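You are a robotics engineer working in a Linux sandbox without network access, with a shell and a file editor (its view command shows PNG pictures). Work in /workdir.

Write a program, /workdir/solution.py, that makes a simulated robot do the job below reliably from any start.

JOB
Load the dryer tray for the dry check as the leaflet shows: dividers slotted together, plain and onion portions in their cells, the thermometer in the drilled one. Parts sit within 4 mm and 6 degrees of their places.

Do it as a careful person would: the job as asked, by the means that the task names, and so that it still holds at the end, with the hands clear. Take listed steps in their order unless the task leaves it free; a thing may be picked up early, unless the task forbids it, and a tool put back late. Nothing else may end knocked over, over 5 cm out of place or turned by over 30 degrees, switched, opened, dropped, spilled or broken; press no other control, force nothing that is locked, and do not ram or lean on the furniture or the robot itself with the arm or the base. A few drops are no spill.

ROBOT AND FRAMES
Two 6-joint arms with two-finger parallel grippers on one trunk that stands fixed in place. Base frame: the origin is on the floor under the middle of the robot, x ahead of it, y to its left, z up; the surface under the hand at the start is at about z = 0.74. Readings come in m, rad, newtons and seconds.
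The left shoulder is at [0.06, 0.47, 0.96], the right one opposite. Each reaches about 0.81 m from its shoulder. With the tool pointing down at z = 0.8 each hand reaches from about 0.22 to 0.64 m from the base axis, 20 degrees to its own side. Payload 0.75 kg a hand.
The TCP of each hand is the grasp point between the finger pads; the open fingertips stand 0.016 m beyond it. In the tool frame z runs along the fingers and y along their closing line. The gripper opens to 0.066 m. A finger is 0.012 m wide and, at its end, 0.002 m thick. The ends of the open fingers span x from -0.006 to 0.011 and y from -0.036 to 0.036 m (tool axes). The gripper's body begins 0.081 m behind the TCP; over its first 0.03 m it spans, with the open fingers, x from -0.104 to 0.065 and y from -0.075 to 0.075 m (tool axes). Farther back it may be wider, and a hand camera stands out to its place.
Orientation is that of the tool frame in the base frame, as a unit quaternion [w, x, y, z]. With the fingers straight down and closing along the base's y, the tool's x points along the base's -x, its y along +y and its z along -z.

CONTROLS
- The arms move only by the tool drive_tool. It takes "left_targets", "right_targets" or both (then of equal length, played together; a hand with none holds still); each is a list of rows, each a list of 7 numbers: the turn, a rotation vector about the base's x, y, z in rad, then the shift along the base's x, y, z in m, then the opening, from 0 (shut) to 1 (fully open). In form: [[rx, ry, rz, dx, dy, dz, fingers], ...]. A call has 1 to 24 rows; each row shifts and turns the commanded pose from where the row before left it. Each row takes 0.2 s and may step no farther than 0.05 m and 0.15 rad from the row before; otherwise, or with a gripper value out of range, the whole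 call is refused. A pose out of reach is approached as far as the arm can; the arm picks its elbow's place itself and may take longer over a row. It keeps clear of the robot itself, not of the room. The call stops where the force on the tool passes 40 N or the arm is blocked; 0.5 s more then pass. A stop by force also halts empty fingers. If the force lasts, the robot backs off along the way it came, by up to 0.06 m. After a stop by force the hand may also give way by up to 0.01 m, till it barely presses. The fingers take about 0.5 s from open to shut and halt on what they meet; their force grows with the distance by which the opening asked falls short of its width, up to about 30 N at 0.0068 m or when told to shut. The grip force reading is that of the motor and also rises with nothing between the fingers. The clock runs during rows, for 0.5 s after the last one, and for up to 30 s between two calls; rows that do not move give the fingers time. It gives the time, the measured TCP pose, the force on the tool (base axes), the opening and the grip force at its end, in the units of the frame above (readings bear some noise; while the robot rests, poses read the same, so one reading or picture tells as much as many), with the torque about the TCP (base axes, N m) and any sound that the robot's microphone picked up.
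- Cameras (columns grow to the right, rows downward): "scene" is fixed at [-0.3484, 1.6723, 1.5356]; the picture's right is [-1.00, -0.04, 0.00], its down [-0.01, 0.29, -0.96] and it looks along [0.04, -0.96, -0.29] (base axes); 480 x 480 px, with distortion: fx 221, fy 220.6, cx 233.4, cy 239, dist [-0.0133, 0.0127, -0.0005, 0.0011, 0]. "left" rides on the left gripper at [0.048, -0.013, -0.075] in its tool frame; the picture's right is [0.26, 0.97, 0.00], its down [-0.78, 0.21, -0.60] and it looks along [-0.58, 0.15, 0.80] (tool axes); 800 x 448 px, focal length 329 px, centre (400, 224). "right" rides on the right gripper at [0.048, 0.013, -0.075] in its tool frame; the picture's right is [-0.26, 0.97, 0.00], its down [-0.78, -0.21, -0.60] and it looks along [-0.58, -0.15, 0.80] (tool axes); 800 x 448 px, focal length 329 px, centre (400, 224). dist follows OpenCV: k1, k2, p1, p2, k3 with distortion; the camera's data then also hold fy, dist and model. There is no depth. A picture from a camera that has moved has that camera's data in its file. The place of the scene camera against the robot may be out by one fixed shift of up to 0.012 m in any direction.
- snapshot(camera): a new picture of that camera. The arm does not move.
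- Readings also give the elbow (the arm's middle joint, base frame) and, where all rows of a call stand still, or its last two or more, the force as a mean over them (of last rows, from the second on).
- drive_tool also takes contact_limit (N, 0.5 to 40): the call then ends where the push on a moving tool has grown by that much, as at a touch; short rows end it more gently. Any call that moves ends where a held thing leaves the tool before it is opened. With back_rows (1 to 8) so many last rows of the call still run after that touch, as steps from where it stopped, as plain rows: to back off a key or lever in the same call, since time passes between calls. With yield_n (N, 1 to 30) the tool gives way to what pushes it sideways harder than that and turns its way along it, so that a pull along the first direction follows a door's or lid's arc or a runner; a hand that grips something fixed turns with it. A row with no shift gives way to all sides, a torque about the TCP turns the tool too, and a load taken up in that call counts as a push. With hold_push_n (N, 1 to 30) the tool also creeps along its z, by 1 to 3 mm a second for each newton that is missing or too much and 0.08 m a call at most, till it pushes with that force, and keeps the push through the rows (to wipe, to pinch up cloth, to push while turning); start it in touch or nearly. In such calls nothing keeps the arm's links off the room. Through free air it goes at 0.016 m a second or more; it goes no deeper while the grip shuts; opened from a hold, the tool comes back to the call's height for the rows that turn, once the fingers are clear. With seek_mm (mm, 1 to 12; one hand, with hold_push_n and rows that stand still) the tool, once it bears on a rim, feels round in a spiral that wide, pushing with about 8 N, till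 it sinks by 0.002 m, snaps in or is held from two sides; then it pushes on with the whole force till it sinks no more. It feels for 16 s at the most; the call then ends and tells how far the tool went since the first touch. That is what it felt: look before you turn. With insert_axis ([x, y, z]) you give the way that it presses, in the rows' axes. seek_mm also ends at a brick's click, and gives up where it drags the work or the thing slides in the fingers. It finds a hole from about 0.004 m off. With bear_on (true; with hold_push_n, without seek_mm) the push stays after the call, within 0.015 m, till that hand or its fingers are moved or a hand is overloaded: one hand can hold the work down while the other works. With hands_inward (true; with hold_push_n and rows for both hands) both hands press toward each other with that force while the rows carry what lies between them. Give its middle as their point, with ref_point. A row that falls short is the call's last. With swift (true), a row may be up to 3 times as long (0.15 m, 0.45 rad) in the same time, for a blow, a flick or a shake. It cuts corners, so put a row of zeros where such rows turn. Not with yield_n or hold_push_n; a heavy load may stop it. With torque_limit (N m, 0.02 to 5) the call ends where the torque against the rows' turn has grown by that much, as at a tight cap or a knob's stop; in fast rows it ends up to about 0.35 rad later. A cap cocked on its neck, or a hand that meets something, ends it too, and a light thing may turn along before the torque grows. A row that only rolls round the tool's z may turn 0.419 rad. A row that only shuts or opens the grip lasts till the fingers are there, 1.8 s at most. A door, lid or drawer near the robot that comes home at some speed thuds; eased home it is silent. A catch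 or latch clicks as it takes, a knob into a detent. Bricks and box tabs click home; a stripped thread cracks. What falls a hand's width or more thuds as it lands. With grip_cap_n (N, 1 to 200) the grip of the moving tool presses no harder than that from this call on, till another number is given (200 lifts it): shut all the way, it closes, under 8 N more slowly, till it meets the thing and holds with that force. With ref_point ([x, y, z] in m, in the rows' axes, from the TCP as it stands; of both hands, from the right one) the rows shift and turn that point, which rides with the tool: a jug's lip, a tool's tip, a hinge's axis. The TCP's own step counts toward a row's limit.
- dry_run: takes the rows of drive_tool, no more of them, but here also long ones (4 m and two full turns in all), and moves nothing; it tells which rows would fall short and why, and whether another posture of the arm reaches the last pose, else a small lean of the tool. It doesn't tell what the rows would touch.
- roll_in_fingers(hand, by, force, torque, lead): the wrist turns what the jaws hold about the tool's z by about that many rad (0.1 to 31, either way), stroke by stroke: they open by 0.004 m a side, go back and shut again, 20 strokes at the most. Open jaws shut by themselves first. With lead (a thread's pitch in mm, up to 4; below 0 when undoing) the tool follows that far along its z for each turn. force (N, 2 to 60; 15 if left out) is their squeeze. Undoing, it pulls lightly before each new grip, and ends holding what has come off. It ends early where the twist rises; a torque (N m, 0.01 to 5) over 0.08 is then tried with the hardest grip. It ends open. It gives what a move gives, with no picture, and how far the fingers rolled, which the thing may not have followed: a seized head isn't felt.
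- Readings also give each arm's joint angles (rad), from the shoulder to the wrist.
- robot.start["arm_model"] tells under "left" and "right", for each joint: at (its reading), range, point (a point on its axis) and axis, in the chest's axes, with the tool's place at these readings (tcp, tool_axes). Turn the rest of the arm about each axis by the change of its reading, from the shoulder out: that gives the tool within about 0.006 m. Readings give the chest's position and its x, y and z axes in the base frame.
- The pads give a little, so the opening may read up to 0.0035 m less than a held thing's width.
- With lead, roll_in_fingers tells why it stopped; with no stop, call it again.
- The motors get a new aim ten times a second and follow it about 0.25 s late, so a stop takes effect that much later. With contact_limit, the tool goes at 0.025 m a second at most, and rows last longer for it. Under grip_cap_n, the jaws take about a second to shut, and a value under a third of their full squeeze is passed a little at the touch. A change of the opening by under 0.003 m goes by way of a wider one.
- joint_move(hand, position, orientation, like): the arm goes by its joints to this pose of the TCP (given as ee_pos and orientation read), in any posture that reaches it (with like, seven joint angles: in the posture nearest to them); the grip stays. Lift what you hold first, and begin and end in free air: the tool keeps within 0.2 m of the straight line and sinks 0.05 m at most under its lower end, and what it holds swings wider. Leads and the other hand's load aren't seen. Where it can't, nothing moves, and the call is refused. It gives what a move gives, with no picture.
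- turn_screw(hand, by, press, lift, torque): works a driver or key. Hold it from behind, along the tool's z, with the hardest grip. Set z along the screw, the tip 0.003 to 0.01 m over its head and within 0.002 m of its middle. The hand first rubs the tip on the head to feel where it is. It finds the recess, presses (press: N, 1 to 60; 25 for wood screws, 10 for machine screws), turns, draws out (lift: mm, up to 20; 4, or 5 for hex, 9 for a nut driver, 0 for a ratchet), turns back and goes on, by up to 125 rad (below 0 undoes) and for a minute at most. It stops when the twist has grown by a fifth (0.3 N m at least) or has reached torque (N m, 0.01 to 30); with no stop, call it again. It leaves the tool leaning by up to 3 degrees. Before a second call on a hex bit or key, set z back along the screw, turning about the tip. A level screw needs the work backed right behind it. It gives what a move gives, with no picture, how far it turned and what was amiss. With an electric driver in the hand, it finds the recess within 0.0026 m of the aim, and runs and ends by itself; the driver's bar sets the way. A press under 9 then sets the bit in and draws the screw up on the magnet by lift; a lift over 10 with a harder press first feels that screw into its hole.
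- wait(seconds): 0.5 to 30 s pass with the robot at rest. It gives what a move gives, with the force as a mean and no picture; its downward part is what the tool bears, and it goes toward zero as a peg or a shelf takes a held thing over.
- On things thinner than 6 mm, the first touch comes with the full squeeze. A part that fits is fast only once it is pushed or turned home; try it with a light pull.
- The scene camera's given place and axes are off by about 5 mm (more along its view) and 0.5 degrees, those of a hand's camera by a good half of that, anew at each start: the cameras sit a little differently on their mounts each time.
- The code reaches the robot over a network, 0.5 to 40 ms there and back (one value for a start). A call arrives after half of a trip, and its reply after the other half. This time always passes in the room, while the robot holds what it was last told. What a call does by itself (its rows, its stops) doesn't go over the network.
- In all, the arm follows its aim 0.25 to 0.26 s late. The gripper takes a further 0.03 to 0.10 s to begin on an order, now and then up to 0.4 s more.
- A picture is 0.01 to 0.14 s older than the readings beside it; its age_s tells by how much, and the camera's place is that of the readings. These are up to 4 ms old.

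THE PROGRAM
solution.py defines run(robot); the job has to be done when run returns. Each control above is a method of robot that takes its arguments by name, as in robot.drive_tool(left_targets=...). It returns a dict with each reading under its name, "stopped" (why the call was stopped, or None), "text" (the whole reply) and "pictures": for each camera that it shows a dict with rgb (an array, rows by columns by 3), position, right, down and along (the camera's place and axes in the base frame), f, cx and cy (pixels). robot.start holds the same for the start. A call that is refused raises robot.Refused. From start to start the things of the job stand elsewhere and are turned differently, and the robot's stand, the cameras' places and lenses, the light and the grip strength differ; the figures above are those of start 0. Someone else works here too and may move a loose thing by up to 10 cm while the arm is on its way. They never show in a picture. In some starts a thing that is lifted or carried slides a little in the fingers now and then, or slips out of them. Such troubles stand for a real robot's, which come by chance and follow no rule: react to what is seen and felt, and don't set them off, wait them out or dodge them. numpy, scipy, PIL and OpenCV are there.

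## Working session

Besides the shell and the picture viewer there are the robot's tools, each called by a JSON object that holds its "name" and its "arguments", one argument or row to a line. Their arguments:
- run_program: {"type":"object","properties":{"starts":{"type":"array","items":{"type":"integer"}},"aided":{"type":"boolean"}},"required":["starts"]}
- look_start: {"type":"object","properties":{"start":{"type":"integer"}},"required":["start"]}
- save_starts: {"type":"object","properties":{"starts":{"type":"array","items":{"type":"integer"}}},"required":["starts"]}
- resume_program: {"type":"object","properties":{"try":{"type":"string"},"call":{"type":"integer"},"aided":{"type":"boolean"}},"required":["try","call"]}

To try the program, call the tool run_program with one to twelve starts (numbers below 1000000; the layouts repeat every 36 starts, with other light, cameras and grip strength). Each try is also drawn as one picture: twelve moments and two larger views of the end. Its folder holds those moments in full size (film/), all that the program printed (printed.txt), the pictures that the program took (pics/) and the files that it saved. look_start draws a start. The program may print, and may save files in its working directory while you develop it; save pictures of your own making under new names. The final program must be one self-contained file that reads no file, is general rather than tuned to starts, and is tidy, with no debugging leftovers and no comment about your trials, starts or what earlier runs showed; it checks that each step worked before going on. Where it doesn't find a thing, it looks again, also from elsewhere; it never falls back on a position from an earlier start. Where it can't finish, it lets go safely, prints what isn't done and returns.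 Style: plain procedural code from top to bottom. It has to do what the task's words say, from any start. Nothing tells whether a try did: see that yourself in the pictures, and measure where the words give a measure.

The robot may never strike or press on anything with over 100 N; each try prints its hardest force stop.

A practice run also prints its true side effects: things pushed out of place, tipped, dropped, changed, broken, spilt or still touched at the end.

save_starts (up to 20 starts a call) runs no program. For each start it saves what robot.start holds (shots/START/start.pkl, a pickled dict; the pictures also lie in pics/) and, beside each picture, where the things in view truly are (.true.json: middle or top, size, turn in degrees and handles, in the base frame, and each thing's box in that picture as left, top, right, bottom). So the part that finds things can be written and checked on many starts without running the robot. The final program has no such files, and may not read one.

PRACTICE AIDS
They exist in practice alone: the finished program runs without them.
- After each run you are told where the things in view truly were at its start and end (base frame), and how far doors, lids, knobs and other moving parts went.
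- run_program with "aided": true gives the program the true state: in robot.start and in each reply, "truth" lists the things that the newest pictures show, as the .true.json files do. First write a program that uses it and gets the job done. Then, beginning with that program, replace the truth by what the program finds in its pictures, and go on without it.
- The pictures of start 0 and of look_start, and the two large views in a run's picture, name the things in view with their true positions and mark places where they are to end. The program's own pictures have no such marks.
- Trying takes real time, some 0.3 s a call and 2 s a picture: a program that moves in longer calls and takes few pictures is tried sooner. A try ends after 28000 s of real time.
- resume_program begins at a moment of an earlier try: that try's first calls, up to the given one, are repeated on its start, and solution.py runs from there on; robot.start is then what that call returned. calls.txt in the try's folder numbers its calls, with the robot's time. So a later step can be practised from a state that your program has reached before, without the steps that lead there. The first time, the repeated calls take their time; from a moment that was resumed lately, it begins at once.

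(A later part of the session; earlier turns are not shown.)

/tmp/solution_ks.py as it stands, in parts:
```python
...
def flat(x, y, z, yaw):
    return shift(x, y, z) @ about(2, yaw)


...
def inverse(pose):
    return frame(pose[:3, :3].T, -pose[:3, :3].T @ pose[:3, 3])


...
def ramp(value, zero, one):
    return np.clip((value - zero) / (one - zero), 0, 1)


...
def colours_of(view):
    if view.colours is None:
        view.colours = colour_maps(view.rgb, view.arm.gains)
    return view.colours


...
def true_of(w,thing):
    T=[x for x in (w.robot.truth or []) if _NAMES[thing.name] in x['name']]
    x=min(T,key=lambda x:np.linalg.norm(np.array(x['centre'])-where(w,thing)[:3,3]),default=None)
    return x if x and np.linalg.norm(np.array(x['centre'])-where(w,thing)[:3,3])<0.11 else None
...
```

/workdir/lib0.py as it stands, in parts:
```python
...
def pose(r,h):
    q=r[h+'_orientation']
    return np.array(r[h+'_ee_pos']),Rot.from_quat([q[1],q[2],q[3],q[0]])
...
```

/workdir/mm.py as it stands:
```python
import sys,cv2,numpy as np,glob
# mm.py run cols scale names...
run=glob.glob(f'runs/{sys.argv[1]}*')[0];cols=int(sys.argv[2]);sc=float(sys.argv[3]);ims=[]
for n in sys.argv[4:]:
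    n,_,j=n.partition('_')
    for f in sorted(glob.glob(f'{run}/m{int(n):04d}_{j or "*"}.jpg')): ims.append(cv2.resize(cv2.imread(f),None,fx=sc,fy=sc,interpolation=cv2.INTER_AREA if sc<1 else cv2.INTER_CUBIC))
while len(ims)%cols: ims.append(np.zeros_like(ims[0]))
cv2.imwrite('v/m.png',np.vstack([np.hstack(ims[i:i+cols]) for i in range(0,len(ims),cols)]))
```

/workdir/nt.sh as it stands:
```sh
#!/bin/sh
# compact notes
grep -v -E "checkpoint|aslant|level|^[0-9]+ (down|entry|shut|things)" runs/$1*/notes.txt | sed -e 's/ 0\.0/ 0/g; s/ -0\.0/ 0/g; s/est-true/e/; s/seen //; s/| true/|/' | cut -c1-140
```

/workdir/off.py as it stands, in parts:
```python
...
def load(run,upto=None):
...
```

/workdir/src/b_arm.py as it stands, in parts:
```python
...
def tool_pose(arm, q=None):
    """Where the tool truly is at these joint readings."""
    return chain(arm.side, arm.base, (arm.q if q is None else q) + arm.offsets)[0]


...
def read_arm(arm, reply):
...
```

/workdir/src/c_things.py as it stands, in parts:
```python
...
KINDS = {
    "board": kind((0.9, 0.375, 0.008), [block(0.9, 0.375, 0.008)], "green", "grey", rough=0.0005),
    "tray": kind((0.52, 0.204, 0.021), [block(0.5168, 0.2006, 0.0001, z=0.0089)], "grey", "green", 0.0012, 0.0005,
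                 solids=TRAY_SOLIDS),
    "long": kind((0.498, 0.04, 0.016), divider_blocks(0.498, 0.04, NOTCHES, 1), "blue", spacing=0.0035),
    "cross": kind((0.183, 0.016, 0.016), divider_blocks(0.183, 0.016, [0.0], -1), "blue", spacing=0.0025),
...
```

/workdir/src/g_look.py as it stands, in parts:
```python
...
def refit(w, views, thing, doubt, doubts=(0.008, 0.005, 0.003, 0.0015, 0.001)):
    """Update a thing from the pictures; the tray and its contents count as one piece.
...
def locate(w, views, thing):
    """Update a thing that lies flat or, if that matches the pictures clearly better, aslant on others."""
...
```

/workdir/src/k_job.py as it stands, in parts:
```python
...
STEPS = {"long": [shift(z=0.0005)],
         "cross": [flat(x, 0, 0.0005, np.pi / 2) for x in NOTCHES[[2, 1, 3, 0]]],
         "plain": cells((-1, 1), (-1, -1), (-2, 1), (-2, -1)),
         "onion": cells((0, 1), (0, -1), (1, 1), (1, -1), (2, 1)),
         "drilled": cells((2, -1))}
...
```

View /workdir/v/m.png

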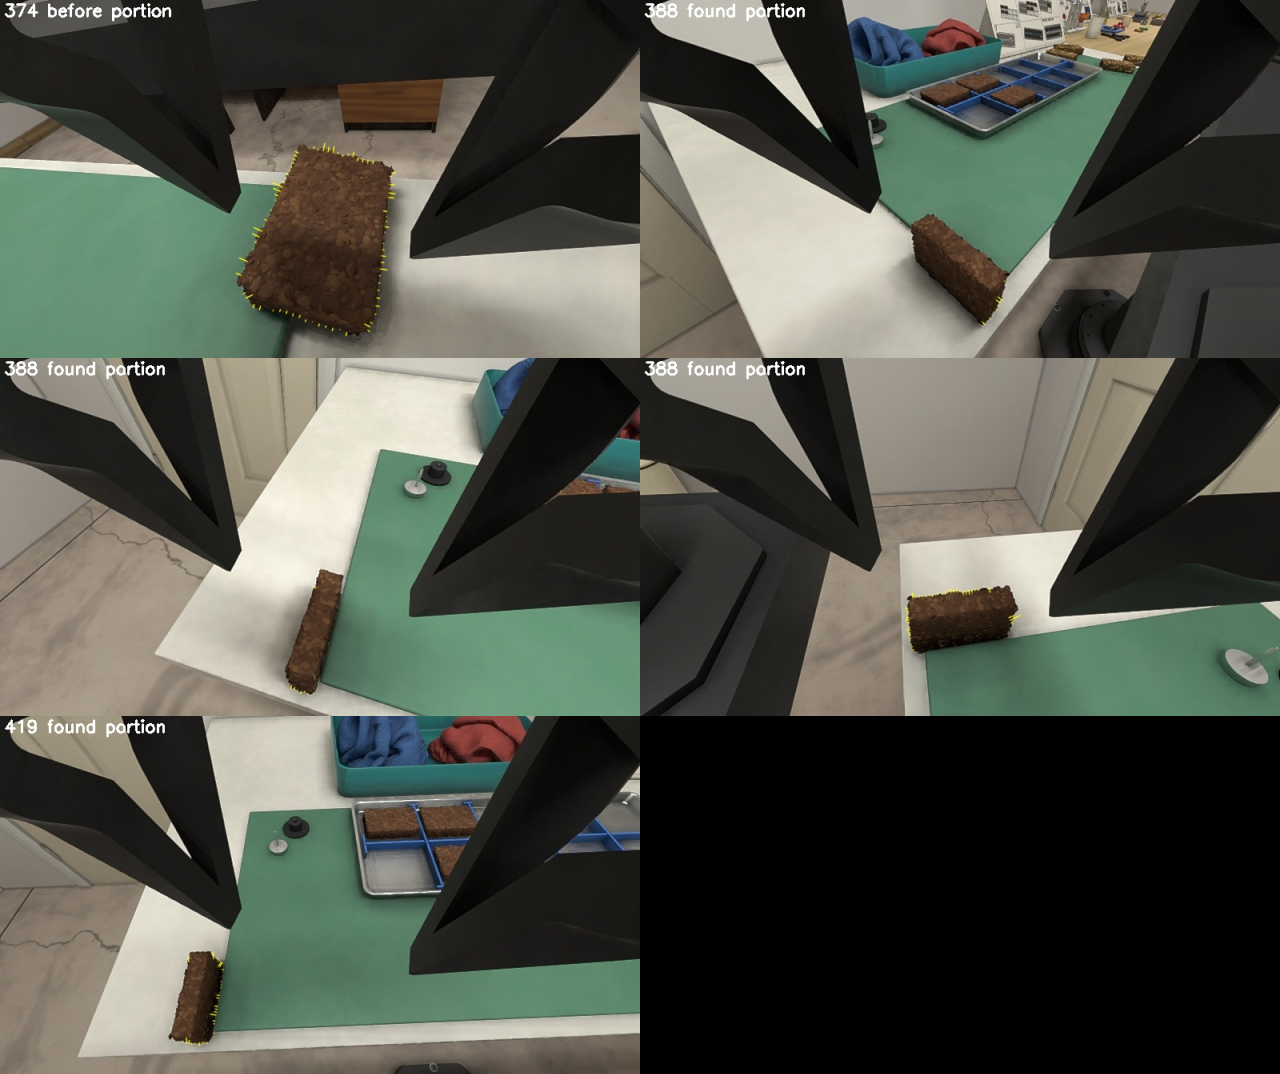

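```bash
cd /workdir && export OMP_NUM_THREADS=1 OPENBLAS_NUM_THREADS=1; cat > c67.py <<'E'
import pickle,numpy as np,solution as S,glob
np.set_printoptions(precision=4,suppress=True)
L=pickle.load(open('runs/032_start67/log.pkl','rb'))
w,(thing,views,truth)=pickle.load(open('runs/032_start67/k_374_before.pkl','rb'))
print(thing.pose); print([x for x in truth if abs(x['centre'][0]-0.3)<0.02 and 'portion' in x['name']]); print(w.board.pose)
a=w.arms['left']
for i in (375,376,377,378):
    S.read_arm(a,L[i][2]);print(i,S.inverse(thing.pose)@S.tool_pose(a),a.q, L[i][1] if i==378 else '')
print(L[378][2]['text'])
E
python c67.py; grep -h " before portion" runs/03[12]*/notes.txt runs/029*/notes.txt | grep -o " t[0-9]* " | sort | uniq -c
```

```text
[[ 1.      0.0028 -0.0032  0.2976]
 [-0.0021  0.9794  0.2021  0.48  ]
 [ 0.0037 -0.2021  0.9794  0.7571]
 [ 0.      0.      0.      1.    ]]
[{'name': 'plain beef portion', 'centre': [0.299, 0.479, 0.757], 'size': [0.09, 0.058, 0.022], 'yaw': -1.0, 'tilt': 14, 'foot_top_z': [0.74, 0.775]}, {'name': 'onion beef portion', 'centre': [0.289, -0.452, 0.756], 'size': [0.09, 0.058, 0.022], 'yaw': -80.0, 'tilt': 7, 'foot_top_z': [0.74, 0.773]}, {'name': 'onion beef portion', 'centre': [0.304, -0.277, 0.759], 'size': [0.09, 0.058, 0.022], 'yaw': 111.0, 'tilt': 0, 'foot_top_z': [0.748, 0.77]}]
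[[-0.013  -0.9999 -0.      0.4583]
 [ 0.9999 -0.013  -0.0001  0.024 ]
 [ 0.0001 -0.      1.      0.7431]
 [ 0.      0.      0.      1.    ]]
375 [[ 0.9961  0.0012 -0.0881  0.0012]
 [ 0.0015 -1.      0.0028 -0.0028]
 [-0.0881 -0.0029 -0.9961  0.0314]
 [ 0.      0.      0.      1.    ]] [-0.1752  0.1825  2.4496  0.2459  0.6445  2.66  ] 
376 [[ 0.9961 -0.0022 -0.0883  0.0009]
 [-0.0021 -1.      0.0018 -0.0049]
 [-0.0883 -0.0016 -0.9961  0.0305]
 [ 0.      0.      0.      1.    ]] [-0.1676  0.1829  2.4521  0.2502  0.6412  2.66  ] 
377 [[ 0.996   0.0068 -0.0892  0.0007]
 [ 0.0065 -1.     -0.0031  0.0006]
 [-0.0893  0.0025 -0.996   0.0119]
 [ 0.      0.      0.      1.    ]] [-0.1771  0.2575  2.4534  0.2876  0.5736  2.615 ] 
378 [[ 0.9959  0.0124 -0.0901  0.0002]
 [ 0.0126 -0.9999  0.0016  0.0037]
 [-0.09   -0.0027 -0.9959  0.0118]
 [ 0.      0.      0.      1.    ]] [-0.1852  0.2598  2.4529  0.2778  0.5715  2.621 ] {'left_targets': [[0.0, 0.0, 0.0, 0.0, 0.0, 0.0, 0.0]]}
t: 599.6
left_ee_pos: [0.296, 0.4841, 0.7657]
left_orientation: [0.087, 0.994, -0.044, -0.043]
left_force: [-3.7, 5.5, 5.6]
left_mean force: [-3.42, 4.2, 5.21]
left_ft_torque: [0.23, -0.03, 0.18]
left_grip_width: 0.0217
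left_grip_force: 33.0
left_joint angles: [-0.185, 0.26, 0.0, 2.452, 0.278, 0.571, 2.621]
left_elbow: [0.1918, 0.4936, 1.2349]
right_ee_pos: [0.2858, -0.5124, 0.9431]
right_orientation: [-0.028, 0.0, 0.999, 0.017]
right_force: [-0.5, 0.3, 0.4]
right_mean force: [-0.2, 0.16, 0.04]
right_ft_torque: [-0.02, 0.03, 0.03]
right_grip_width: 0.0656
right_grip_force: 0.1
right_joint angles: [-0.206, -0.3, 0.0, 2.29, 0.024, 1.216, -0.218]
right_elbow: [0.027, -0.4644, 1.2632]
left joints allow a turn about the tool's z of: [5.585, -0.349]
chest position: [-0.0001, 0.0001, 0.96]
chest axes: [[1.0, 0.0, 0.0], [0.0, 1.0, -0.0001], [0.0, 0.0001, 1.0]]
    273  t0 
      4  t10 
      2  t12 
      1  t14 
      5  t5 
     11  t6 
      6  t7 
      8  t8 
      5  t9 
      1  t90 
```

```bash
cd /workdir && ./nt.sh 032_start87 | grep -n TROUBLE | head; ./nt.sh 032_start87 | awk '/== plan plain/{f=1} f' | head -120
```

```text
131:579 TROUBLE the portion does not go down into its place 
152:634 TROUBLE no cross one can be brought to its place 
156:648 TROUBLE the fingers are held up on their way to the cross 
162:680 TROUBLE a move was stopped: stopped in row 3 (right hand): the force on the tool passed its limit at 40 N (the readings are from after t
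170:714 TROUBLE the cross is not where it was 
192:834 TROUBLE cannot find every cross 
195:894 TROUBLE cannot find every cross 
198:955 TROUBLE cannot find every cross 
201:1015 TROUBLE cannot find every cross 
204:1076 TROUBLE cannot find every cross 
315 == plan plain left lean5 off0 yaw89 cost 0 from 601.2 396.1 759.1 gap inf wanted 001
319 before portion 0 0.1 0 0 0 -0.1 0.95/0.98 n93 plain 05 0.96 q14 | -331 158 1 y-93 t0 e -0.6 0.2 -0.9 y0.2
325 held portion 0.1 0.4 -1.2 0 0.3 0.1 0.86/0.84 n75 | -101 48 79 y0 t1 e 0.1 -0.9 -0.7 y0.1 1.00 1.16
327 held portion 0 0.1 0 0 -0.2 0 0.89/0.89 n75 | -99 46 35 y0 t0 e 0.5 -1.0 -0.7 y0.1 1.00 1.20
330 lower portion 0.3 -0.1 -0.6 
335 placed portion 0 -0.3 -0.5 0 0 -0.1 0.78/0.60 n91 | -99 47 4 y0 t0 e 0.9 -0.2 -1.0 y-0.1
335 == plan plain left lean5 off0 yaw89 cost 0 from 514.1 588.3 751.0 gap inf wanted 001
338 before portion -1.4 -0.7 0 0 0 0.4 0.94/0.98 n94 plain 03 0.94 q12 | -522 70 -7 y-136 t0 e -0.1 -0.3 -1.0 y0.6
346 held portion 0.4 0.4 0.9 0.1 1.6 0.1 0.78/0.68 n71 | -105 -46 78 y-179 t1 e 0.3 -0.4 -0.3 y-0.6 1.00 1.05
348 held portion -0.6 0.2 -0.1 0.1 1.1 0.1 0.79/0.74 n73 | -98 -45 34 y180 t0 e -0.4 -0.4 0.1 y-0.2 1.00 1.07
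350 lower portion 0.8 0.3 -1.7 
355 placed portion -0.6 -0.1 -0.5 0 0 0.5 0.73/0.60 n91 | -97 -48 4 y180 t0 e -1.3 0.6 -1.0 y0.5
355 == plan plain left lean5 off0 yaw89 cost 0 from 507.1 427.6 759.1 gap inf wanted 000
358 before portion -1.1 -0.1 0 0 0 0.4 0.94/0.95 n92 plain 04 0.92 q17 | -362 64 1 y-173 t0 e 0.2 0.5 -1.0 y-0.3
365 held portion 0.1 0.4 -1.2 0.1 0.1 0.2 0.89/0.89 n68 | -201 48 79 y180 t0 e 0.3 0.5 0.2 y-0.1 1.00 1.20
367 held portion -0.2 0 0.4 0.1 -0.4 0 0.89/0.89 n69 | -196 46 34 y180 t1 e 0.5 -0.2 -0.4 y-0.3 1.00 1.20
369 lower portion 0.1 -1.0 -0.1 
374 placed portion -0.1 1.1 -0.5 0 0 0.2 0.90/0.86 n92 | -198 46 4 y180 t0 e 0.1 0.7 -1.0 y0.2
374 == plan plain none gap inf wanted 000
378 before portion 1.7 -0.5 0 0 0 -0.3 0.86/0.80 n81 plain 00 0.95 q4 | -399 339 -3 y36 t6 e 1.8 3.6 -0.3 y-1.2
399 found portion  0.46/0.08 n241 plain 02 0.91 q9 | -364 351 -3 y53 t5 e -6.2 -7.8 0.8 y0.9
399 found portion  0.98/0.99 n237 portion 00 00 q0 | -364 351 -3 y53 t5 e 1.3 2.5 -0.6 y-0.3
399 == plan plain left lean44 off33 yaw-101 cost 24.0 from 795.1 427.6 755.5 gap inf wanted 000
402 before portion 0.3 -1.5 0 0 0 -0.6 0.93/0.98 n70 plain 03 0.95 q10 | -364 351 -3 y53 t5 e 2.7 2.8 -0.6 y-0.9
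408 held portion -2.3 0 -1.2 0 -1.3 0 0.71/0.69 n50 | -201 -51 87 y1 t1 e 1.8 0.1 -0.4 y-0.6 1.00 0.96
410 held portion 0.7 -0.2 0.4 0 1.4 0.1 0.90/0.96 n45 | -198 -45 34 y1 t1 e 1.7 -0.1 -1.0 y-0.8 1.00 1.22
416 lower portion -2.3 1.5 -3.2 
420 lower again portion 0.8 -0.4 -6.5 
425 placed portion -1.4 0.4 -0.5 0 0 -0.3 0.83/0.90 n37 | -199 -48 4 y0 t0 e 1.8 -0.2 -1.0 y-0.3
425 == plan onion right lean40 off-8 yaw89 cost 4.0 from 487.4 -449.7 751.0 gap inf wanted 001
429 before portion -1.3 -0.2 0 0 0 -0.1 0.94/0.98 n76 onion 0.81 1.00 q16 | 515 49 -7 y120 t0 e 0.5 -1.3 -1.0 y0.1
438 held portion -1.6 -0.2 -0.4 0.1 0.9 0 0.75/0.75 n60 | -2 53 77 y180 t0 e 1.9 -0.6 -0.3 y0.0 1.00 1.02
440 held portion -0.7 0.2 1.0 -0.1 -1.1 0 0.88/0.92 n55 | 1 44 32 y180 t1 e 0.2 0.1 -1.6 y0.2 1.00 1.19
446 lower portion -0.2 0.4 -0.1 
451 placed portion 0.7 -0.3 -0.5 0 0 0.4 0.84/0.56 n46 | 0 48 4 y180 t0 e 0.3 -0.5 -1.0 y0.4
451 == plan onion right lean20 off0 yaw89 cost 0.4 from 558.6 -249.9 759.0 gap inf wanted 001
454 before portion -0.4 -0.4 0 0 0 0 0.94/0.96 n93 onion 0.83 1.02 q17 | 315 119 1 y85 t0 e 0.4 -0.2 -1.0 y0.2
461 held portion 0.5 -0.1 0.6 0 -0.4 0 0.87/0.95 n33 | 0 -43 78 y180 t1 e 0.3 -0.7 -1.6 y0.2 1.00 1.17
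463 held portion 0.2 0 -0.5 -0.1 0.8 -0.2 0.77/0.68 n55 | 2 -47 34 y180 t0 e 1.1 -0.3 -0.6 y0.5 1.00 1.04
469 lower portion 1.1 0.1 -1.1 
474 placed portion -1.4 7.4 -0.5 0 0 -0.3 0.86/0.86 n76 | -1 -48 4 y179 t0 e -6.4 -0.2 -1.0 y0.7
474 == plan onion left lean5 off0 yaw89 cost 0 from 392.9 73.7 762.0 gap inf wanted 001
479 before portion -0.1 -4.1 0 0 0 0.5 0.89/0.81 n76 onion 0.86 0.87 q35 | -1 -48 4 y179 t0 e -2.4 -0.1 -1.0 y1.2
484 slid portion 0.6 0.7 -1.3 
489 slid to portion -0.7 -0.5 0 0 0 0 0.89/0.86 n56 | 7 -47 4 y180 t0 e -2.3 -0.2 -0.5 y0.5
489 == plan onion right lean15 off0 yaw89 cost 0.4 from 558.2 -340.0 759.0 gap inf wanted 001
494 before portion -0.4 0 0 0 0 0 0.95/0.98 n94 onion 0.81 1.04 q13 | 405 119 1 y92 t0 e 0.3 0.5 -1.0 y0.2
500 held portion 0.8 -0.2 -1.3 -0.1 1.1 -0.1 0.74/0.69 n65 | 100 49 79 y180 t1 e 0.5 0.3 -0.3 y0.2 1.00 1.00
502 held portion -0.1 -0.1 -0.2 -0.1 -0.3 -0.2 0.74/0.61 n61 | 99 45 31 y180 t1 e 0.3 0.4 0.1 y0.4 1.00 1.00
508 lower portion -3.5 -3.2 -7.9 
510 held portion 0.3 -0.1 0 -0.1 0.8 -0.1 0.75/0.66 n63 | 97 48 37 y179 t1 e 0.5 -0.4 0.5 y0.9 1.00 1.01
516 lower portion -0.9 0.2 -2.2 
518 lower again portion 0.8 0.7 -1.8 
523 placed portion -1.6 7.6 -0.5 0 0 -0.5 0.87/0.82 n74 | 99 46 4 y180 t0 e -8.2 -0.8 -1.0 y-0.5
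523 == plan onion right lean20 off0 yaw89 cost 1.3 from 486.0 -25.7 762.0 gap inf wanted 001
526 before portion -0.1 -1.5 0 0 0 0.3 0.87/0.79 n78 onion 0.89 0.96 q39 | 99 46 4 y180 t0 e -6.9 -0.9 -1.0 y-0.2
534 slid portion -0.7 -0.4 -2.7 
539 slid to portion 1.1 0.3 0 0 0 0 0.87/0.82 n58 | 106 49 4 y180 t0 e -6.6 -1.2 -0.5 y0.3
539 == plan onion right lean5 off0 yaw89 cost 0 from 438.3 -249.2 759.1 gap inf wanted 001
542 before portion 0.1 0.6 0 0 0 -0.3 0.95/0.98 n93 onion 0.84 0.99 q14 | 315 -1 1 y93 t0 e -1.2 -0.5 -0.9 y0.1
548 held portion 0.5 -0.2 0.3 0 -0.2 -0.4 0.88/0.96 n38 | 101 -46 76 y0 t1 e -0.8 -0.9 -0.9 y0.5 1.00 1.19
550 held portion 0 -0.2 -0.5 0 0.1 -0.1 0.81/0.91 n54 | 99 -46 35 y0 t0 e 0.2 -0.4 -1.0 y0.0 1.00 1.10
554 lower portion -1.9 -3.1 -15.3 
556 held portion 0.2 -0.1 -0.1 0 0.2 -0.1 0.81/0.91 n54 | 97 -45 37 y0 t1 e 0.1 -0.1 -0.7 y0.6 1.00 1.10
558 lower portion -1.7 -1.9 -15.3 
560 held portion -0.1 0 0.3 0 0.3 -0.1 0.83/0.91 n55 | 97 -46 36 y0 t1 e 0.6 -0.6 -1.1 y0.0 1.00 1.13
562 lower portion -3.4 -4.6 -15.3 
564 held portion 0 0 0 0 0.4 -0.1 0.83/0.91 n55 | 100 -46 36 y0 t1 e 0.1 0 -1.0 y0.2 1.00 1.13
569 lower portion -1.9 -2.9 -14.9 
571 held portion 0.3 0 3.2 0 2.2 0 0.81/0.90 n54 | 97 -44 33 y-1 t3 e 0.2 0 -0.4 y1.0 1.00 1.10
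574 lower portion -2.7 -3.8 -15.4 
579 TROUBLE the portion does not go down into its place 
589 found portion  0.97/0.99 n263 onion 0.82 1.03 q47 | 315 -3 1 y93 t0 e 0.1 -1.0 -1.0 y0.5
589 found cross  0.58/0.67 n130 | 147 3 1 y-104 t0 e 0.5 -1.7 -0.9 y1.6
589 == plan cross right lean0 off-17 yaw0 cost 1.0 from 443.3 -81.0 759.0 gap inf wanted 002
592 before cross 0.4 -1.4 0 0 0 -2.1 0.93/0.96 n148 | 147 3 1 y-104 t0 e 2.8 -1.1 -0.9 y-0.5
599 slid cross -0.1 0.8 0.2 
604 slid to cross -1.3 -1.4 0 0 0 -0.2 0.93/0.94 n142 | 149 2 1 y-92 t0 e 1.6 -1.3 -0.5 y-0.1
634 inspect tray-home -191.8 1.0 0 0 0 0.1 0.67
   long 0 0 off 2.0 1.7 -0.4 y0.1 0.73/0.97 ok true 2.0 2.0 0.5
   cross -147.6 0 off 1.7 0.2 -0.5 y0.7 0.74/0.86 ok true 1.6 1.0 0.5
   cross -49.2 0 off 1.9 0.5 -0.7 y2.5 0.68/0.88 ok true 2.2 1.0 0.5
   cross 49.2 0 off 1.5 1.9 0 y4.8 0.59/0.93 BAD 
   cross 147.6 0 off 1.3 1.3 0 y-1.7 0.50/0.87 ok 
   plain -98.4 46.8 off -0.4 0.1 -0.5 y-0.2 0.88/0.90 ok true -0.6 0.2 0.5
   onion 98.4 46.8 off 2.2 1.9 0 y-0.3 0.92/0.82 ok 
   onion 0 -46.8 off 3.0 0 0 y0.5 0.89/0.96 ok true 3.0 0.8 0.5
   plain -196.8 46.8 off -1.5 0 -0.5 y0.3 0.82/0.78 ok true -1.2 0.2 0.5
   onion 0 46.8 off -1.8 0.8 -0.5 y1.9 0.90/0.95 ok true -2.0 1.2 0.5
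   plain -98.4 -46.8 off 0 -1.3 -0.5 y0.2 0.81/0.84 ok true 0.4 -1.2 0.5
   plain -196.8 -46.8 off -2.5 -1.1 -0.5 y-0.8 0.82/0.79 ok true -2.2 -1.2 0.5
634 == plan cross none gap inf wanted 001
634 TROUBLE no cross one can be brought to its place 
642 found cross  0.68/0.93 n241 | 51 2 1 y95 t0 e 0.1 -0.1 -0.9 y-0.0
642 == plan cross left lean20 off-17 yaw0 cost 24.7 from 442.7 14.1 759.1 gap inf wanted 001
645 before cross 0.3 1.8 0 0 0 -0.1 0.58/0.93 n99 | 51 2 1 y95 t0 e -0.7 -0.2 -0.8 y-0.2
648 TROUBLE the fingers are held up on their way to the cross 
657 found cross  0.72/0.94 n232 | 52 1 1 y94 t0 e -0.8 -3.9 -0.9 y-1.5
657 found cross  0.81/0.98 n187 | 150 0 2 y-111 t0 e -0.7 0 -1.9 y0.1
657 == plan cross right lean-5 off-23 yaw179 cost 1.3 from 440.9 -84.1 759.0 gap inf wanted 002
662 before cross -1.5 2.0 0 0 0 0.1 0.65/0.90 n130 | 150 0 2 y-111 t0 e -1.7 -1.5 -1.9 y0.1
671 held cross -3.5 -0.2 -2.3 0 -0.1 0 0.75/0.97 n170 | 151 0 32 y-90 t0 e 2.5 -3.6 -0.1 y-0.6 1.00 1.01
680 TROUBLE a move was stopped: stopped in row 3 (right hand): the force on the tool passed its limit at 40 N (the readings are from after t
690 found cross  0.84/0.85 n261 | 151 3 6 y-110 t20 e 0.3 -3.2 -0.1 y-0.6
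690 == plan long left lean15 off110 yaw-90 right lean-5 off-190 yaw89 cost 12.9 from 443.0 62.5 759.2 gap inf wanted 001
694 before long 1.2 -0.3 0 0 0 0 0.64/0.81 n245 | 3 3 1 y0 t0 e 0.3 -0.4 -0.7 y0.2
704 slid long -0.8 -0.2 1.1 
710 slid to long 1.6 1.8 0 0 0 0.1 0.76/0.97 n228 | -1 2 1 y0 t0 e 0.7 0.1 -0.5 y-0.1
710 == plan cross right lean-5 off-23 yaw179 cost 1.3 from 443.8 -80.4 759.0 gap inf wanted 002
714 before cross -0.3 2.6 0 0 0 1.4 0.30/0.48 n133 | 147 3 5 y-109 t21 e -4.9 0 -4.9 y0.3
714 TROUBLE the cross is not where it was 
724 found cross  0.67/0.83 n243 | 147 3 5 y-109 t21 e -3.1 0.9 -4.9 y0.8
724 == plan cross right lean-5 off-23 yaw179 cost 1.2 from 444.3 -77.7 759.1 gap inf wanted 001
727 before cross -1.5 0.1 0 0 0 -0.5 0.36/0.75 n132 | 147 3 5 y-109 t21 e -2.5 -0.6 -4.9 y0.6
736 slid cross -0.1 -0.2 2.0 
741 slid to cross -2.2 0 0 0 0 -0.6 0.67/0.75 n121 | 148 0 1 y-91 t0 e -0.1 -1.9 -0.5 y0.3
772 found cross  07/0.22 n230 | -36 4 16 y-85 t90 e -17.8 -5.8 -15.9 y9.3
772 found cross  0.23/0.23 n285 | -36 4 16 y-85 t90 e -4.9 0.1 -4.5 y-4.0
772 inspect tray-home -191.1 2.0 0 0 0 0.1 0.66
   long 0 0 off 0.2 1.2 -0.1 y-0.7 0.68/0.96 ok true 0 1.0 0.5
```

```bash
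cd /workdir && export OMP_NUM_THREADS=1 OPENBLAS_NUM_THREADS=1; awk '$1>=451 && $1<=540' runs/032_start87/notes.txt | cut -c1-170 | grep -v checkpoint; python mm.py 032_start87 2 0.8 463 474 479 523 526 550
```

```text
451 placed portion 0.7 -0.3 -0.5 -0.0 0.0 0.4 seen 0.84/0.56 n46 | true 0 48 4 y180 t0 est-true 0.3 -0.5 -1.0 y0.4
451 == plan onion right lean20 off0 yaw89 cost 0.4 from 558.6 -249.9 759.0 gap inf wanted 0.001
454 before portion -0.4 -0.4 0.0 -0.0 0.0 0.0 seen 0.94/0.96 n93 onion 0.83 1.02 q17 | true 315 119 1 y85 t0 est-true 0.4 -0.2 -1.0 y0.2
456 down portion 2.4 1.5 2.0 
457 down again portion -1.4 -0.5 0.3 
458 shut portion -1.7 -0.4 0.3 w 66.2 56.8
461 held portion 0.5 -0.1 0.6 -0.0 -0.4 0.0 seen 0.87/0.95 n33 | true 0 -43 78 y180 t1 est-true 0.3 -0.7 -1.6 y0.2 1.00 1.17
463 held portion 0.2 -0.0 -0.5 -0.1 0.8 -0.2 seen 0.77/0.68 n55 | true 2 -47 34 y180 t0 est-true 1.1 -0.3 -0.6 y0.5 1.00 1.04
468 entry portion -1.7 -2.3 -4.2 
469 lower portion 1.1 0.1 -1.1 
474 aslant portion -0.4 1.7 2.0 0.3 -0.2 -0.1  0.85
474 level portion -0.2 7.5 0.0 -0.0 0.0 -0.3  0.86
474 placed portion -1.4 7.4 -0.5 -0.0 0.0 -0.3 seen 0.86/0.86 n76 | true -1 -48 4 y179 t0 est-true -6.4 -0.2 -1.0 y0.7
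474 == plan onion left lean5 off0 yaw89 cost 0.0 from 392.9 73.7 762.0 gap inf wanted 0.001
479 before portion -0.1 -4.1 0.0 0.0 -0.0 0.5 seen 0.89/0.81 n76 onion 0.86 0.87 q35 | true -1 -48 4 y179 t0 est-true -2.4 -0.1 -1.0 y1.2
482 down portion -0.4 -0.6 -1.4 
483 shut portion -0.2 -0.8 -1.0 w 57.0 66.2
484 slid portion 0.6 0.7 -1.3 
489 slid to portion -0.7 -0.5 0.0 -0.0 -0.0 -0.0 seen 0.89/0.86 n56 | true 7 -47 4 y180 t0 est-true -2.3 -0.2 -0.5 y0.5
489 == plan onion right lean15 off0 yaw89 cost 0.4 from 558.2 -340.0 759.0 gap inf wanted 0.001
494 before portion -0.4 -0.0 0.0 -0.0 0.0 0.0 seen 0.95/0.98 n94 onion 0.81 1.04 q13 | true 405 119 1 y92 t0 est-true 0.3 0.5 -1.0 y0.2
496 down portion 1.6 0.6 1.0 
497 shut portion 2.0 0.9 1.7 w 65.8 56.9
500 held portion 0.8 -0.2 -1.3 -0.1 1.1 -0.1 seen 0.74/0.69 n65 | true 100 49 79 y180 t1 est-true 0.5 0.3 -0.3 y0.2 1.00 1.00
502 held portion -0.1 -0.1 -0.2 -0.1 -0.3 -0.2 seen 0.74/0.61 n61 | true 99 45 31 y180 t1 est-true 0.3 0.4 0.1 y0.4 1.00 1.00
507 entry portion 2.4 3.0 6.7 
508 lower portion -3.5 -3.2 -7.9 
510 held portion 0.3 -0.1 -0.0 -0.1 0.8 -0.1 seen 0.75/0.66 n63 | true 97 48 37 y179 t1 est-true 0.5 -0.4 0.5 y0.9 1.00 1.01
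515 entry portion -0.8 0.1 0.9 
516 lower portion -0.9 0.2 -2.2 
518 lower again portion 0.8 0.7 -1.8 
523 aslant portion -0.1 2.3 1.4 0.5 -0.1 -0.0  0.89
523 level portion 0.1 8.5 -0.0 -0.0 0.0 -0.6  0.87
523 placed portion -1.6 7.6 -0.5 0.0 0.0 -0.5 seen 0.87/0.82 n74 | true 99 46 4 y180 t0 est-true -8.2 -0.8 -1.0 y-0.5
523 == plan onion right lean20 off0 yaw89 cost 1.3 from 486.0 -25.7 762.0 gap inf wanted 0.001
526 before portion -0.1 -1.5 0.0 -0.0 -0.0 0.3 seen 0.87/0.79 n78 onion 0.89 0.96 q39 | true 99 46 4 y180 t0 est-true -6.9 -0.9 -1.0 y-0.2
529 down portion 2.3 0.7 1.9 
530 down again portion -2.0 -0.8 -0.6 
531 shut portion -2.5 -0.9 -0.7 w 65.8 56.7
534 slid portion -0.7 -0.4 -2.7 
539 slid to portion 1.1 0.3 0.0 -0.0 -0.0 0.0 seen 0.87/0.82 n58 | true 106 49 4 y180 t0 est-true -6.6 -1.2 -0.5 y0.3
539 == plan onion right lean5 off0 yaw89 cost 0.0 from 438.3 -249.2 759.1 gap inf wanted 0.001
```

View /workdir/v/m.png

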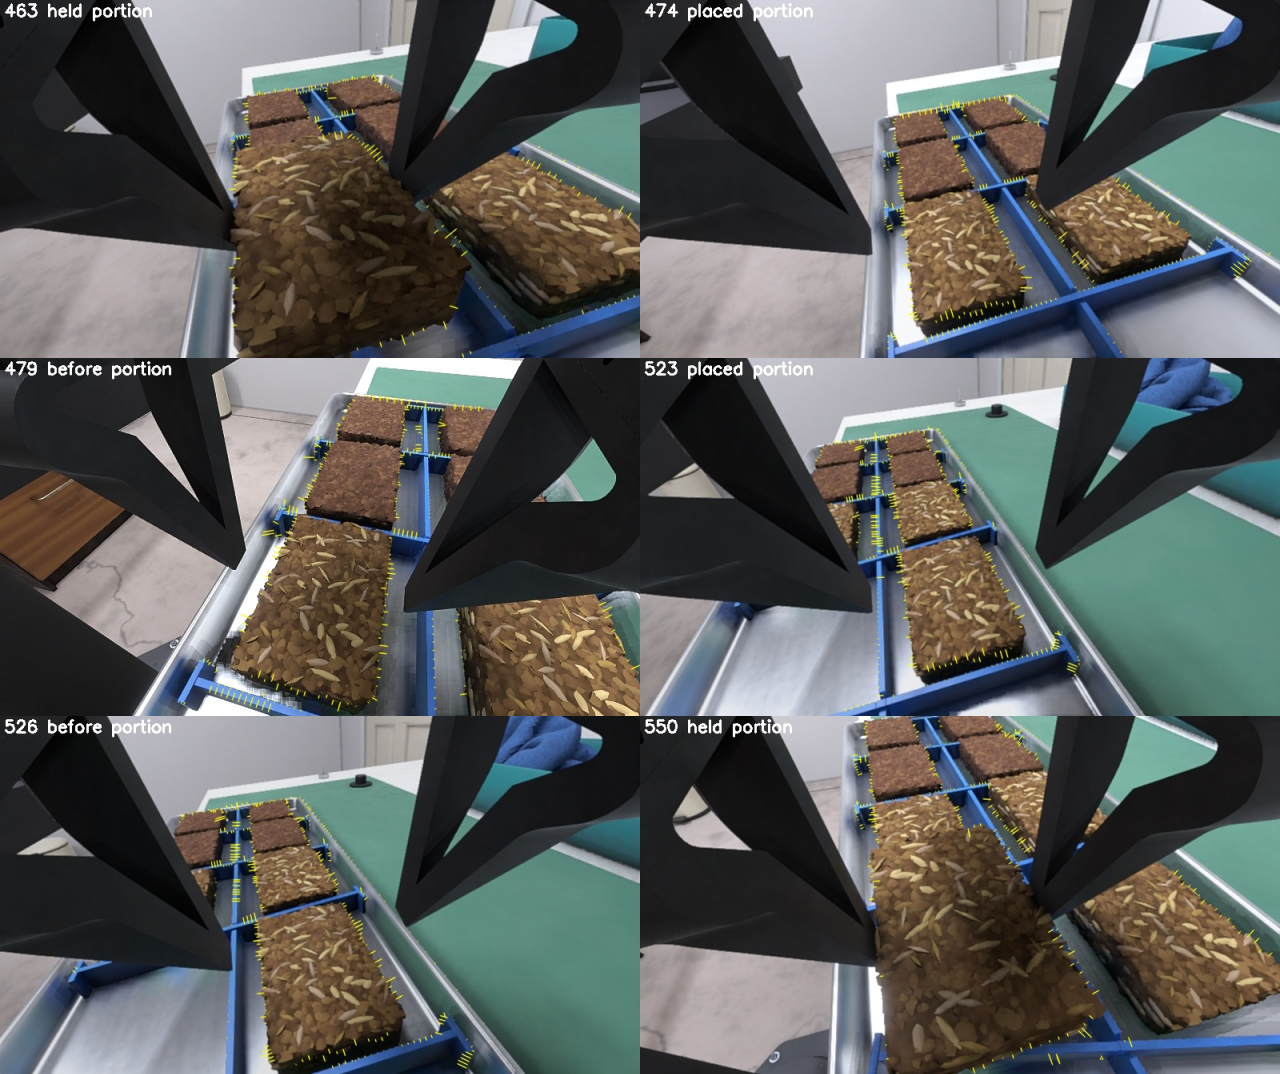

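```bash
cd /workdir && export OMP_NUM_THREADS=1 OPENBLAS_NUM_THREADS=1; cat > c87.py <<'E'
import pickle,numpy as np,solution as S,cv2
ims=[]
for n in('474_placed','523_placed','479_before'):
    w,(thing,views,truth)=pickle.load(open(f'runs/032_start87/k_{n}.pkl','rb'))
    v=views[0];c=S.colours_of(v);sm=(cv2.GaussianBlur(np.float32(v.rgb),(0,0),.7)+4)*v.arm.gains
    print(v.arm.gains)
    a=np.uint8(255*(v.rgb[::-1,::-1,::-1]/255.)**.55);b=np.dstack([c['blue'],np.uint8(255*S.ramp(sm.max(2),45,25)),c['brown']])[::-1,::-1]
    ims.append(np.hstack([a[224:,150:650],b[224:,150:650]]))
    if n[0]=='5': print(np.int32(sm[::-1,::-1][385:412:2,400]))
cv2.imwrite('v/m.png',cv2.resize(np.vstack(ims),None,fx=1.4,fy=1.4))
E
python c87.py; cat jl.py; python jl.py 032_start87 502 508
```

```text
[0.8 0.8 0.8]
[0.8 0.8 0.8]
[[ 14  14  13]
 [ 13  14  13]
 [ 13  15  16]
 [ 10  11  14]
 [  8  12  15]
 [ 11  22  40]
 [ 68  93 136]
 [ 90 121 176]
 [ 88 122 178]
 [ 90 123 178]
 [ 61  87 131]
 [ 23  38  66]
 [ 25  36  57]
 [ 26  36  56]]
[0.7 0.7 0.7]
import pickle,sys,glob,numpy as np,solution as S
np.set_printoptions(precision=1,suppress=True,linewidth=220)
# jl.py run hand first last : commanded and actual joint steps (mrad)
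L=pickle.load(open(glob.glob(f'runs/{sys.argv[1]}*')[0]+'/log.pkl','rb'));h=sys.argv[2];a=S.new_arm(h,L[0][2]);last=None
for i in range(int(sys.argv[3])-3,int(sys.argv[4])+1):
    n,kw,r=L[i]
    if n!='drive_tool': continue
    S.read_arm(a,r)
    if last is not None and h+'_targets' in kw:
        R=np.array(kw[h+'_targets']);print(i,len(R),'cmd',R[:,3:6].sum(0)*1000,'moved',(np.array(r[h+'_ee_pos'])-lp)*1000,'dq',(a.q-last)*1000,'F',a.force,'tq',a.torques,'q',a.q)
    last=a.q;lp=np.array(r[h+'_ee_pos'])Traceback (most recent call last):
  File "/workdir/jl.py", line 4, in <module>
    L=pickle.load(open(glob.glob(f'runs/{sys.argv[1]}*')[0]+'/log.pkl','rb'));h=sys.argv[2];a=S.new_arm(h,L[0][2]);last=None
                                                                                              ~~~~~~~~~^^^^^^^^^^^
  File "/workdir/solution.py", line 91, in new_arm
    read_arm(arm, start)
    ~~~~~~~~^^^^^^^^^^^^
  File "/workdir/solution.py", line 141, in read_arm
    q = np.delete(reply[arm.name + "_joint angles"], 2)
                  ~~~~~^^^^^^^^^^^^^^^^^^^^^^^^^^^^
KeyError: '502_joint angles'
```

View /workdir/v/m.png

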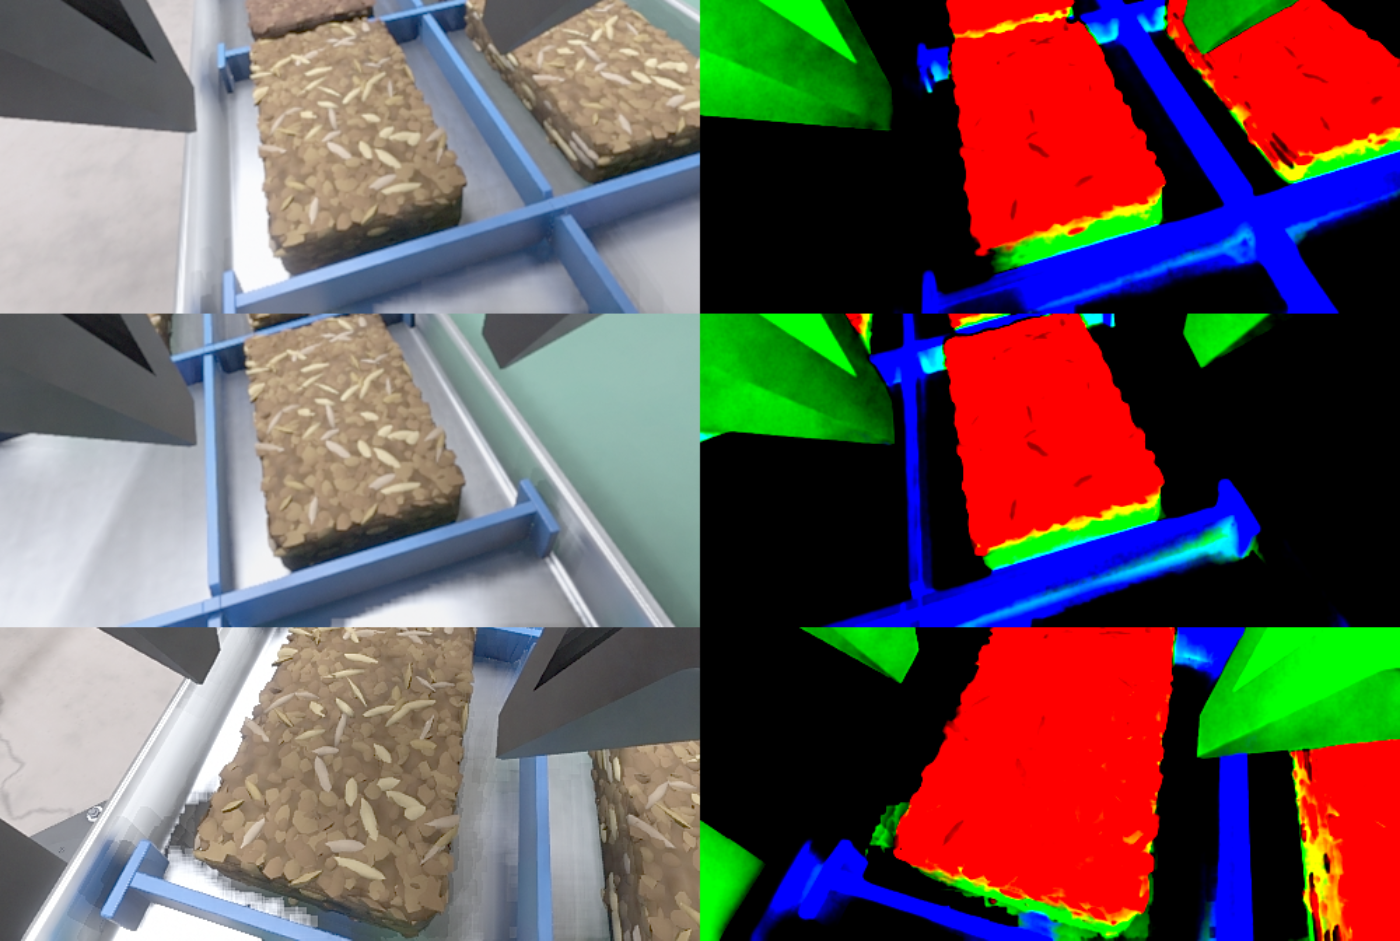

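```bash
cd /workdir && export OMP_NUM_THREADS=1 OPENBLAS_NUM_THREADS=1; python jl.py 032_start87 right 502 508; for r in 027 028 029 030 031 032; do echo $r $(ls runs/$r*/k_*placed.pkl 2>/dev/null| wc -l) $(ls runs/$r*/k_*inspect.pkl 2>/dev/null| wc -l); done; df -h . | tail -1; du -sh runs; cat st1.py fin.py; grep -h "entry" runs/03[12]*/notes.txt | awk '{a=($4<0?-$4:$4);b=($5<0?-$5:$5);m=a>b?a:b; k=int(m); h[$3" "k]++} END{for(i in h)print i,h[i]}' | sort
```

```text
501 7 cmd [ -3.7   0.1 -49.9] moved [ -3.4   0.4 -47.8] dq [   3.5   34.    99.1   18.8 -141.9  -33. ] F [5.2 3.8 2.1] tq [-0.3 -1.  -1.2 -0.1  0.4  0. ] q [ 0.7  1.   0.9  0.3  1.1 -0.9]
503 2 cmd [ 1.6  0.2 -6.1] moved [-0.4 -0.2 -6.5] dq [  1.5   8.3   5.5  -2.9 -13.6   7. ] F [-11.3 -11.9   4.2] tq [-0.9 -2.8  0.3  0.1  0.4 -0. ] q [ 0.7  1.   0.9  0.3  1.1 -0.9]
504 2 cmd [5.  3.6 5.7] moved [5.  3.3 4.6] dq [  1.6   1.5 -17.5  -9.1  -7.3   9. ] F [-16.3 -15.    2.1] tq [-0.3 -1.8  1.3  0.1  0.2  0. ] q [ 0.7  1.   0.9  0.3  1.1 -0.9]
505 2 cmd [-5.5 -7.5 -8.5] moved [-4.6 -4.2 -6.6] dq [ -1.8   1.1  18.9   5.1   4.3 -12. ] F [-11.3  -7.5   2.9] tq [ 1.  -2.   0.4 -0.1 -0.4 -0. ] q [ 0.7  1.   0.9  0.3  1.1 -0.9]
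506 2 cmd [4.8 4.2 7.6] moved [2.8 2.5 3.9] dq [ -1.5   3.6 -19.1   4.8   6.6   0. ] F [-18.7 -15.4   1.2] tq [ 0.4 -1.3  1.8 -0.1 -0.4 -0.1] q [ 0.7  1.   0.9  0.3  1.1 -0.9]
507 2 cmd [-6.6 -1.4 -6.7] moved [-3.9 -3.5 -7.8] dq [ 1.5  0.1 24.1 -4.9 -8.9  8. ] F [4.7 3.4 1.2] tq [-0.3 -0.6 -0.9  0.1  0.2  0. ] q [ 0.7  1.   0.9  0.3  1.1 -0.9]
508 5 cmd [  7.    6.8 -10.1] moved [ 6.1  6.  -7.4] dq [  1.7  26.8 -24.    1.9 -32.9 -10. ] F [-14.3 -14.8   4.6] tq [-1.  -2.9  0.7  0.   0.4  0. ] q [ 0.7  1.   0.9  0.3  1.1 -0.9]
027 3 0
028 55 13
029 119 44
030 28 0
031 96 31
032 172 49
/dev/vda        252G   18G   64G  23% /
16G	runs
import glob,sys,numpy as np,collections
np.set_printoptions(precision=1,suppress=True,linewidth=200)
D=collections.defaultdict(list);P=collections.defaultdict(list)
for f in sorted(sum([glob.glob(f'runs/{a}*/notes.txt') for a in sys.argv[1:]],[])):
    seen=set()
    for l in open(f):
        p=l.split()
        if l.startswith('   ') and 'true' in p:
            key=(p[0] if p[0] in('long','cross') else 'p',float(p[1]),float(p[2]));e=np.array(p[4:6],float);t=np.array(p[-3:-1],float)
            if np.abs(t).max()<6:
                D[key].append(e-t)
                if key not in seen: P[key].append(np.r_[e,t]);seen.add(key)
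for k in sorted(D): print(k,len(D[k]),'est-true',np.mean(D[k],0),np.std(D[k],0),' first: est/true mean',np.mean(P[k],0),'sd',np.std(P[k],0))
# true errors at the last inspection
import glob,sys,numpy as np
for f in sorted(sum([glob.glob(f'runs/{a}*/notes.txt') for a in sys.argv[1:]],[])):
    L=open(f).read().split('\n');i=[k for k,l in enumerate(L) if ' inspect tray-home' in l]
    if not i: continue
    est=[];tr=[]
    for l in L[i[-1]+1:]:
        if not l.startswith('   '): break
        p=l.split();est.append((np.linalg.norm(np.array(p[4:6],float)),p[0]))
        if 'true' in p: tr.append((np.linalg.norm(np.array(p[-3:-1],float)),p[0]))
    print(f.split('/')[1],'inspections',len(i),'n',len(est),'est worst',*['%.1f %s'%x for x in sorted(est)[::-1][:2]],'| true worst',*['%.1f %s'%x for x in sorted(tr)[::-1][:3]],'| slides',sum(' slid ' in l and 'tray' not in l and 'slid to' not in l for l in L),'|',L[i[-1]].split('home')[1])
cross 0 62
cross 1 9
cross 2 4
long 0 22
long 1 4
long 2 2
portion 0 213
portion 1 11
portion 2 6
portion 3 5
thermometer 0 16
thermometer 1 3
thermometer 4 1
```

```bash
cd /workdir && export OMP_NUM_THREADS=1 OPENBLAS_NUM_THREADS=1; cat > e1.py <<'E'
# post-release fits: error against truth for colour-map variants
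import pickle,numpy as np,solution as S,cv2,glob,sys
from types import SimpleNamespace as NS
np.set_printoptions(precision=2,suppress=True,linewidth=200)
orig=S.colour_maps
def variant(lo,hi):
    def f(rgb,gains):
        m=orig(rgb,gains)
        if lo:
            sm=(cv2.GaussianBlur(np.float32(rgb),(0,0),.7)+4)*gains
            m['brown']=np.maximum(m['brown'],np.uint8(S.ramp(sm.max(2),hi,lo)*(255-m['blue'])))
        return m
    return f
V=eval(sys.argv[1]);R={v:[] for v in V};names=[]
for f in sorted(glob.glob('runs/029*/k_*_placed.pkl')+glob.glob('runs/03[12]*/k_*_placed.pkl')):
    data=open(f,'rb').read();w,(t,views,truth)=pickle.loads(data)
    if t.name!='portion' or not t.in_tray: continue
    w.robot=NS(truth=truth);x,tr=S.true_of(w,t),S.true_of(w,w.tray)
    if not(x and tr): continue
    a=(S.inverse(S.flat(*tr['centre'],np.radians(tr['yaw'])))@S.flat(*x['centre'],0))[:3,3]
    names.append(f)
    for v in V:
        w,(t,views,truth)=pickle.loads(data);w.robot=None;S.colour_maps=variant(*v)
        for o in w.things:o.kind=S.KINDS[o.name]
        g=min((c for s in S.PORTIONS for c in S.STEPS[s]),key=lambda c:np.linalg.norm(c[:2,3]-a[:2]))
        t.pose=w.tray.pose@g;t.in_tray=False
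        for vw in views: vw.slack=np.zeros(6)
        S.refit(w,views,t,S.RELEASED,(0.004,0.002,0.001));e=((S.inverse(w.tray.pose)@t.pose)[:2,3]-a[:2])*1000;s=t.seen,t.ends_seen
        S.locate(w,views,t);e2=((S.inverse(w.tray.pose)@t.pose)[:2,3]-a[:2])*1000
        R[v].append([*e,*s,*e2,t.seen,t.ends_seen,*(g[:2,3]-a[:2])*1000])
for v in V:
    r=np.array(R[v]);print(v,len(r),'mean',r.mean(0),'sd',r.std(0),'min',r.min(0),'max',r.max(0),'not borne',((r[:,2]<=.45)|(r[:,3]<=.45)).sum(),'locate>3',(np.abs(r[:,4])>3).sum(),sep='\n  ')
pickle.dump((names,R),open('v/e1_%d.pkl'%V[0][0],'wb'))
E
(python e1.py "[(0,0),(20,30)]" > v/e1a.txt 2>&1 &) ; python e1.py "[(28,40),(36,50)]"; sleep 5; cat v/e1a.txt
```

```text
Still running in the background as job /tmp/bash_jobs.1000/ddc5ec622d93 (pid 10750).
```

```bash
cat /tmp/bash_jobs.1000/ddc5ec622d93/stdout /tmp/bash_jobs.1000/ddc5ec622d93/stderr; cat /workdir/v/e1a.txt | tail -3
```

```text
(28, 40)
  247
  mean
  [ 0.26 -0.3   0.87  0.82 -0.   -0.25  0.88  0.84  0.3  -0.41]
  sd
  [1.11 0.99 0.06 0.16 1.48 0.98 0.06 0.13 1.18 1.32]
  min
  [-2.43 -3.67  0.69  0.18 -5.06 -3.61  0.7   0.41 -2.8  -4.2 ]
  max
  [3.86 2.21 0.95 0.98 6.22 2.45 0.95 0.98 4.   2.8 ]
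  not borne
  8
  locate>3
  16
(36, 50)
  247
  mean
  [ 0.3  -0.29  0.85  0.78  0.49 -0.23  0.85  0.79  0.3  -0.41]
  sd
  [1.17 1.01 0.07 0.19 2.31 0.99 0.07 0.18 1.18 1.32]
  min
  [-2.48 -3.69  0.56  0.22 -6.71 -3.59  0.6   0.1  -2.8  -4.2 ]
  max
  [4.65 2.27 0.95 0.98 9.79 2.52 0.94 0.98 4.   2.8 ]
  not borne
  25
  locate>3
  39
(0, 0)
  247
  mean
  [ 0.19 -0.3   0.87  0.78 -0.39 -0.26  0.88  0.83  0.3  -0.41]
  sd
  [1.05 1.   0.07 0.17 1.51 0.98 0.06 0.12 1.18 1.32]
  min
  [-2.25 -3.67  0.66  0.18 -8.25 -3.59  0.68  0.52 -2.8  -4.2 ]
  max
  [3.86 2.19 0.95 0.98 4.61 2.3  0.95 0.98 4.   2.8 ]
  not borne
  14
  locate>3
  18
(20, 30)
  247
  mean
  [ 0.24 -0.31  0.88  0.83 -0.02 -0.26  0.89  0.86  0.3  -0.41]
  sd
  [1.08 0.99 0.06 0.14 1.27 0.97 0.05 0.1  1.18 1.32]
  min
  [-2.29 -3.67  0.65  0.18 -4.26 -3.6   0.7   0.44 -2.8  -4.2 ]
  max
  [3.86 2.22 0.95 0.98 4.6  2.32 0.95 0.98 4.   2.8 ]
  not borne
  4
  locate>3
  10
  4
  locate>3
  10
```

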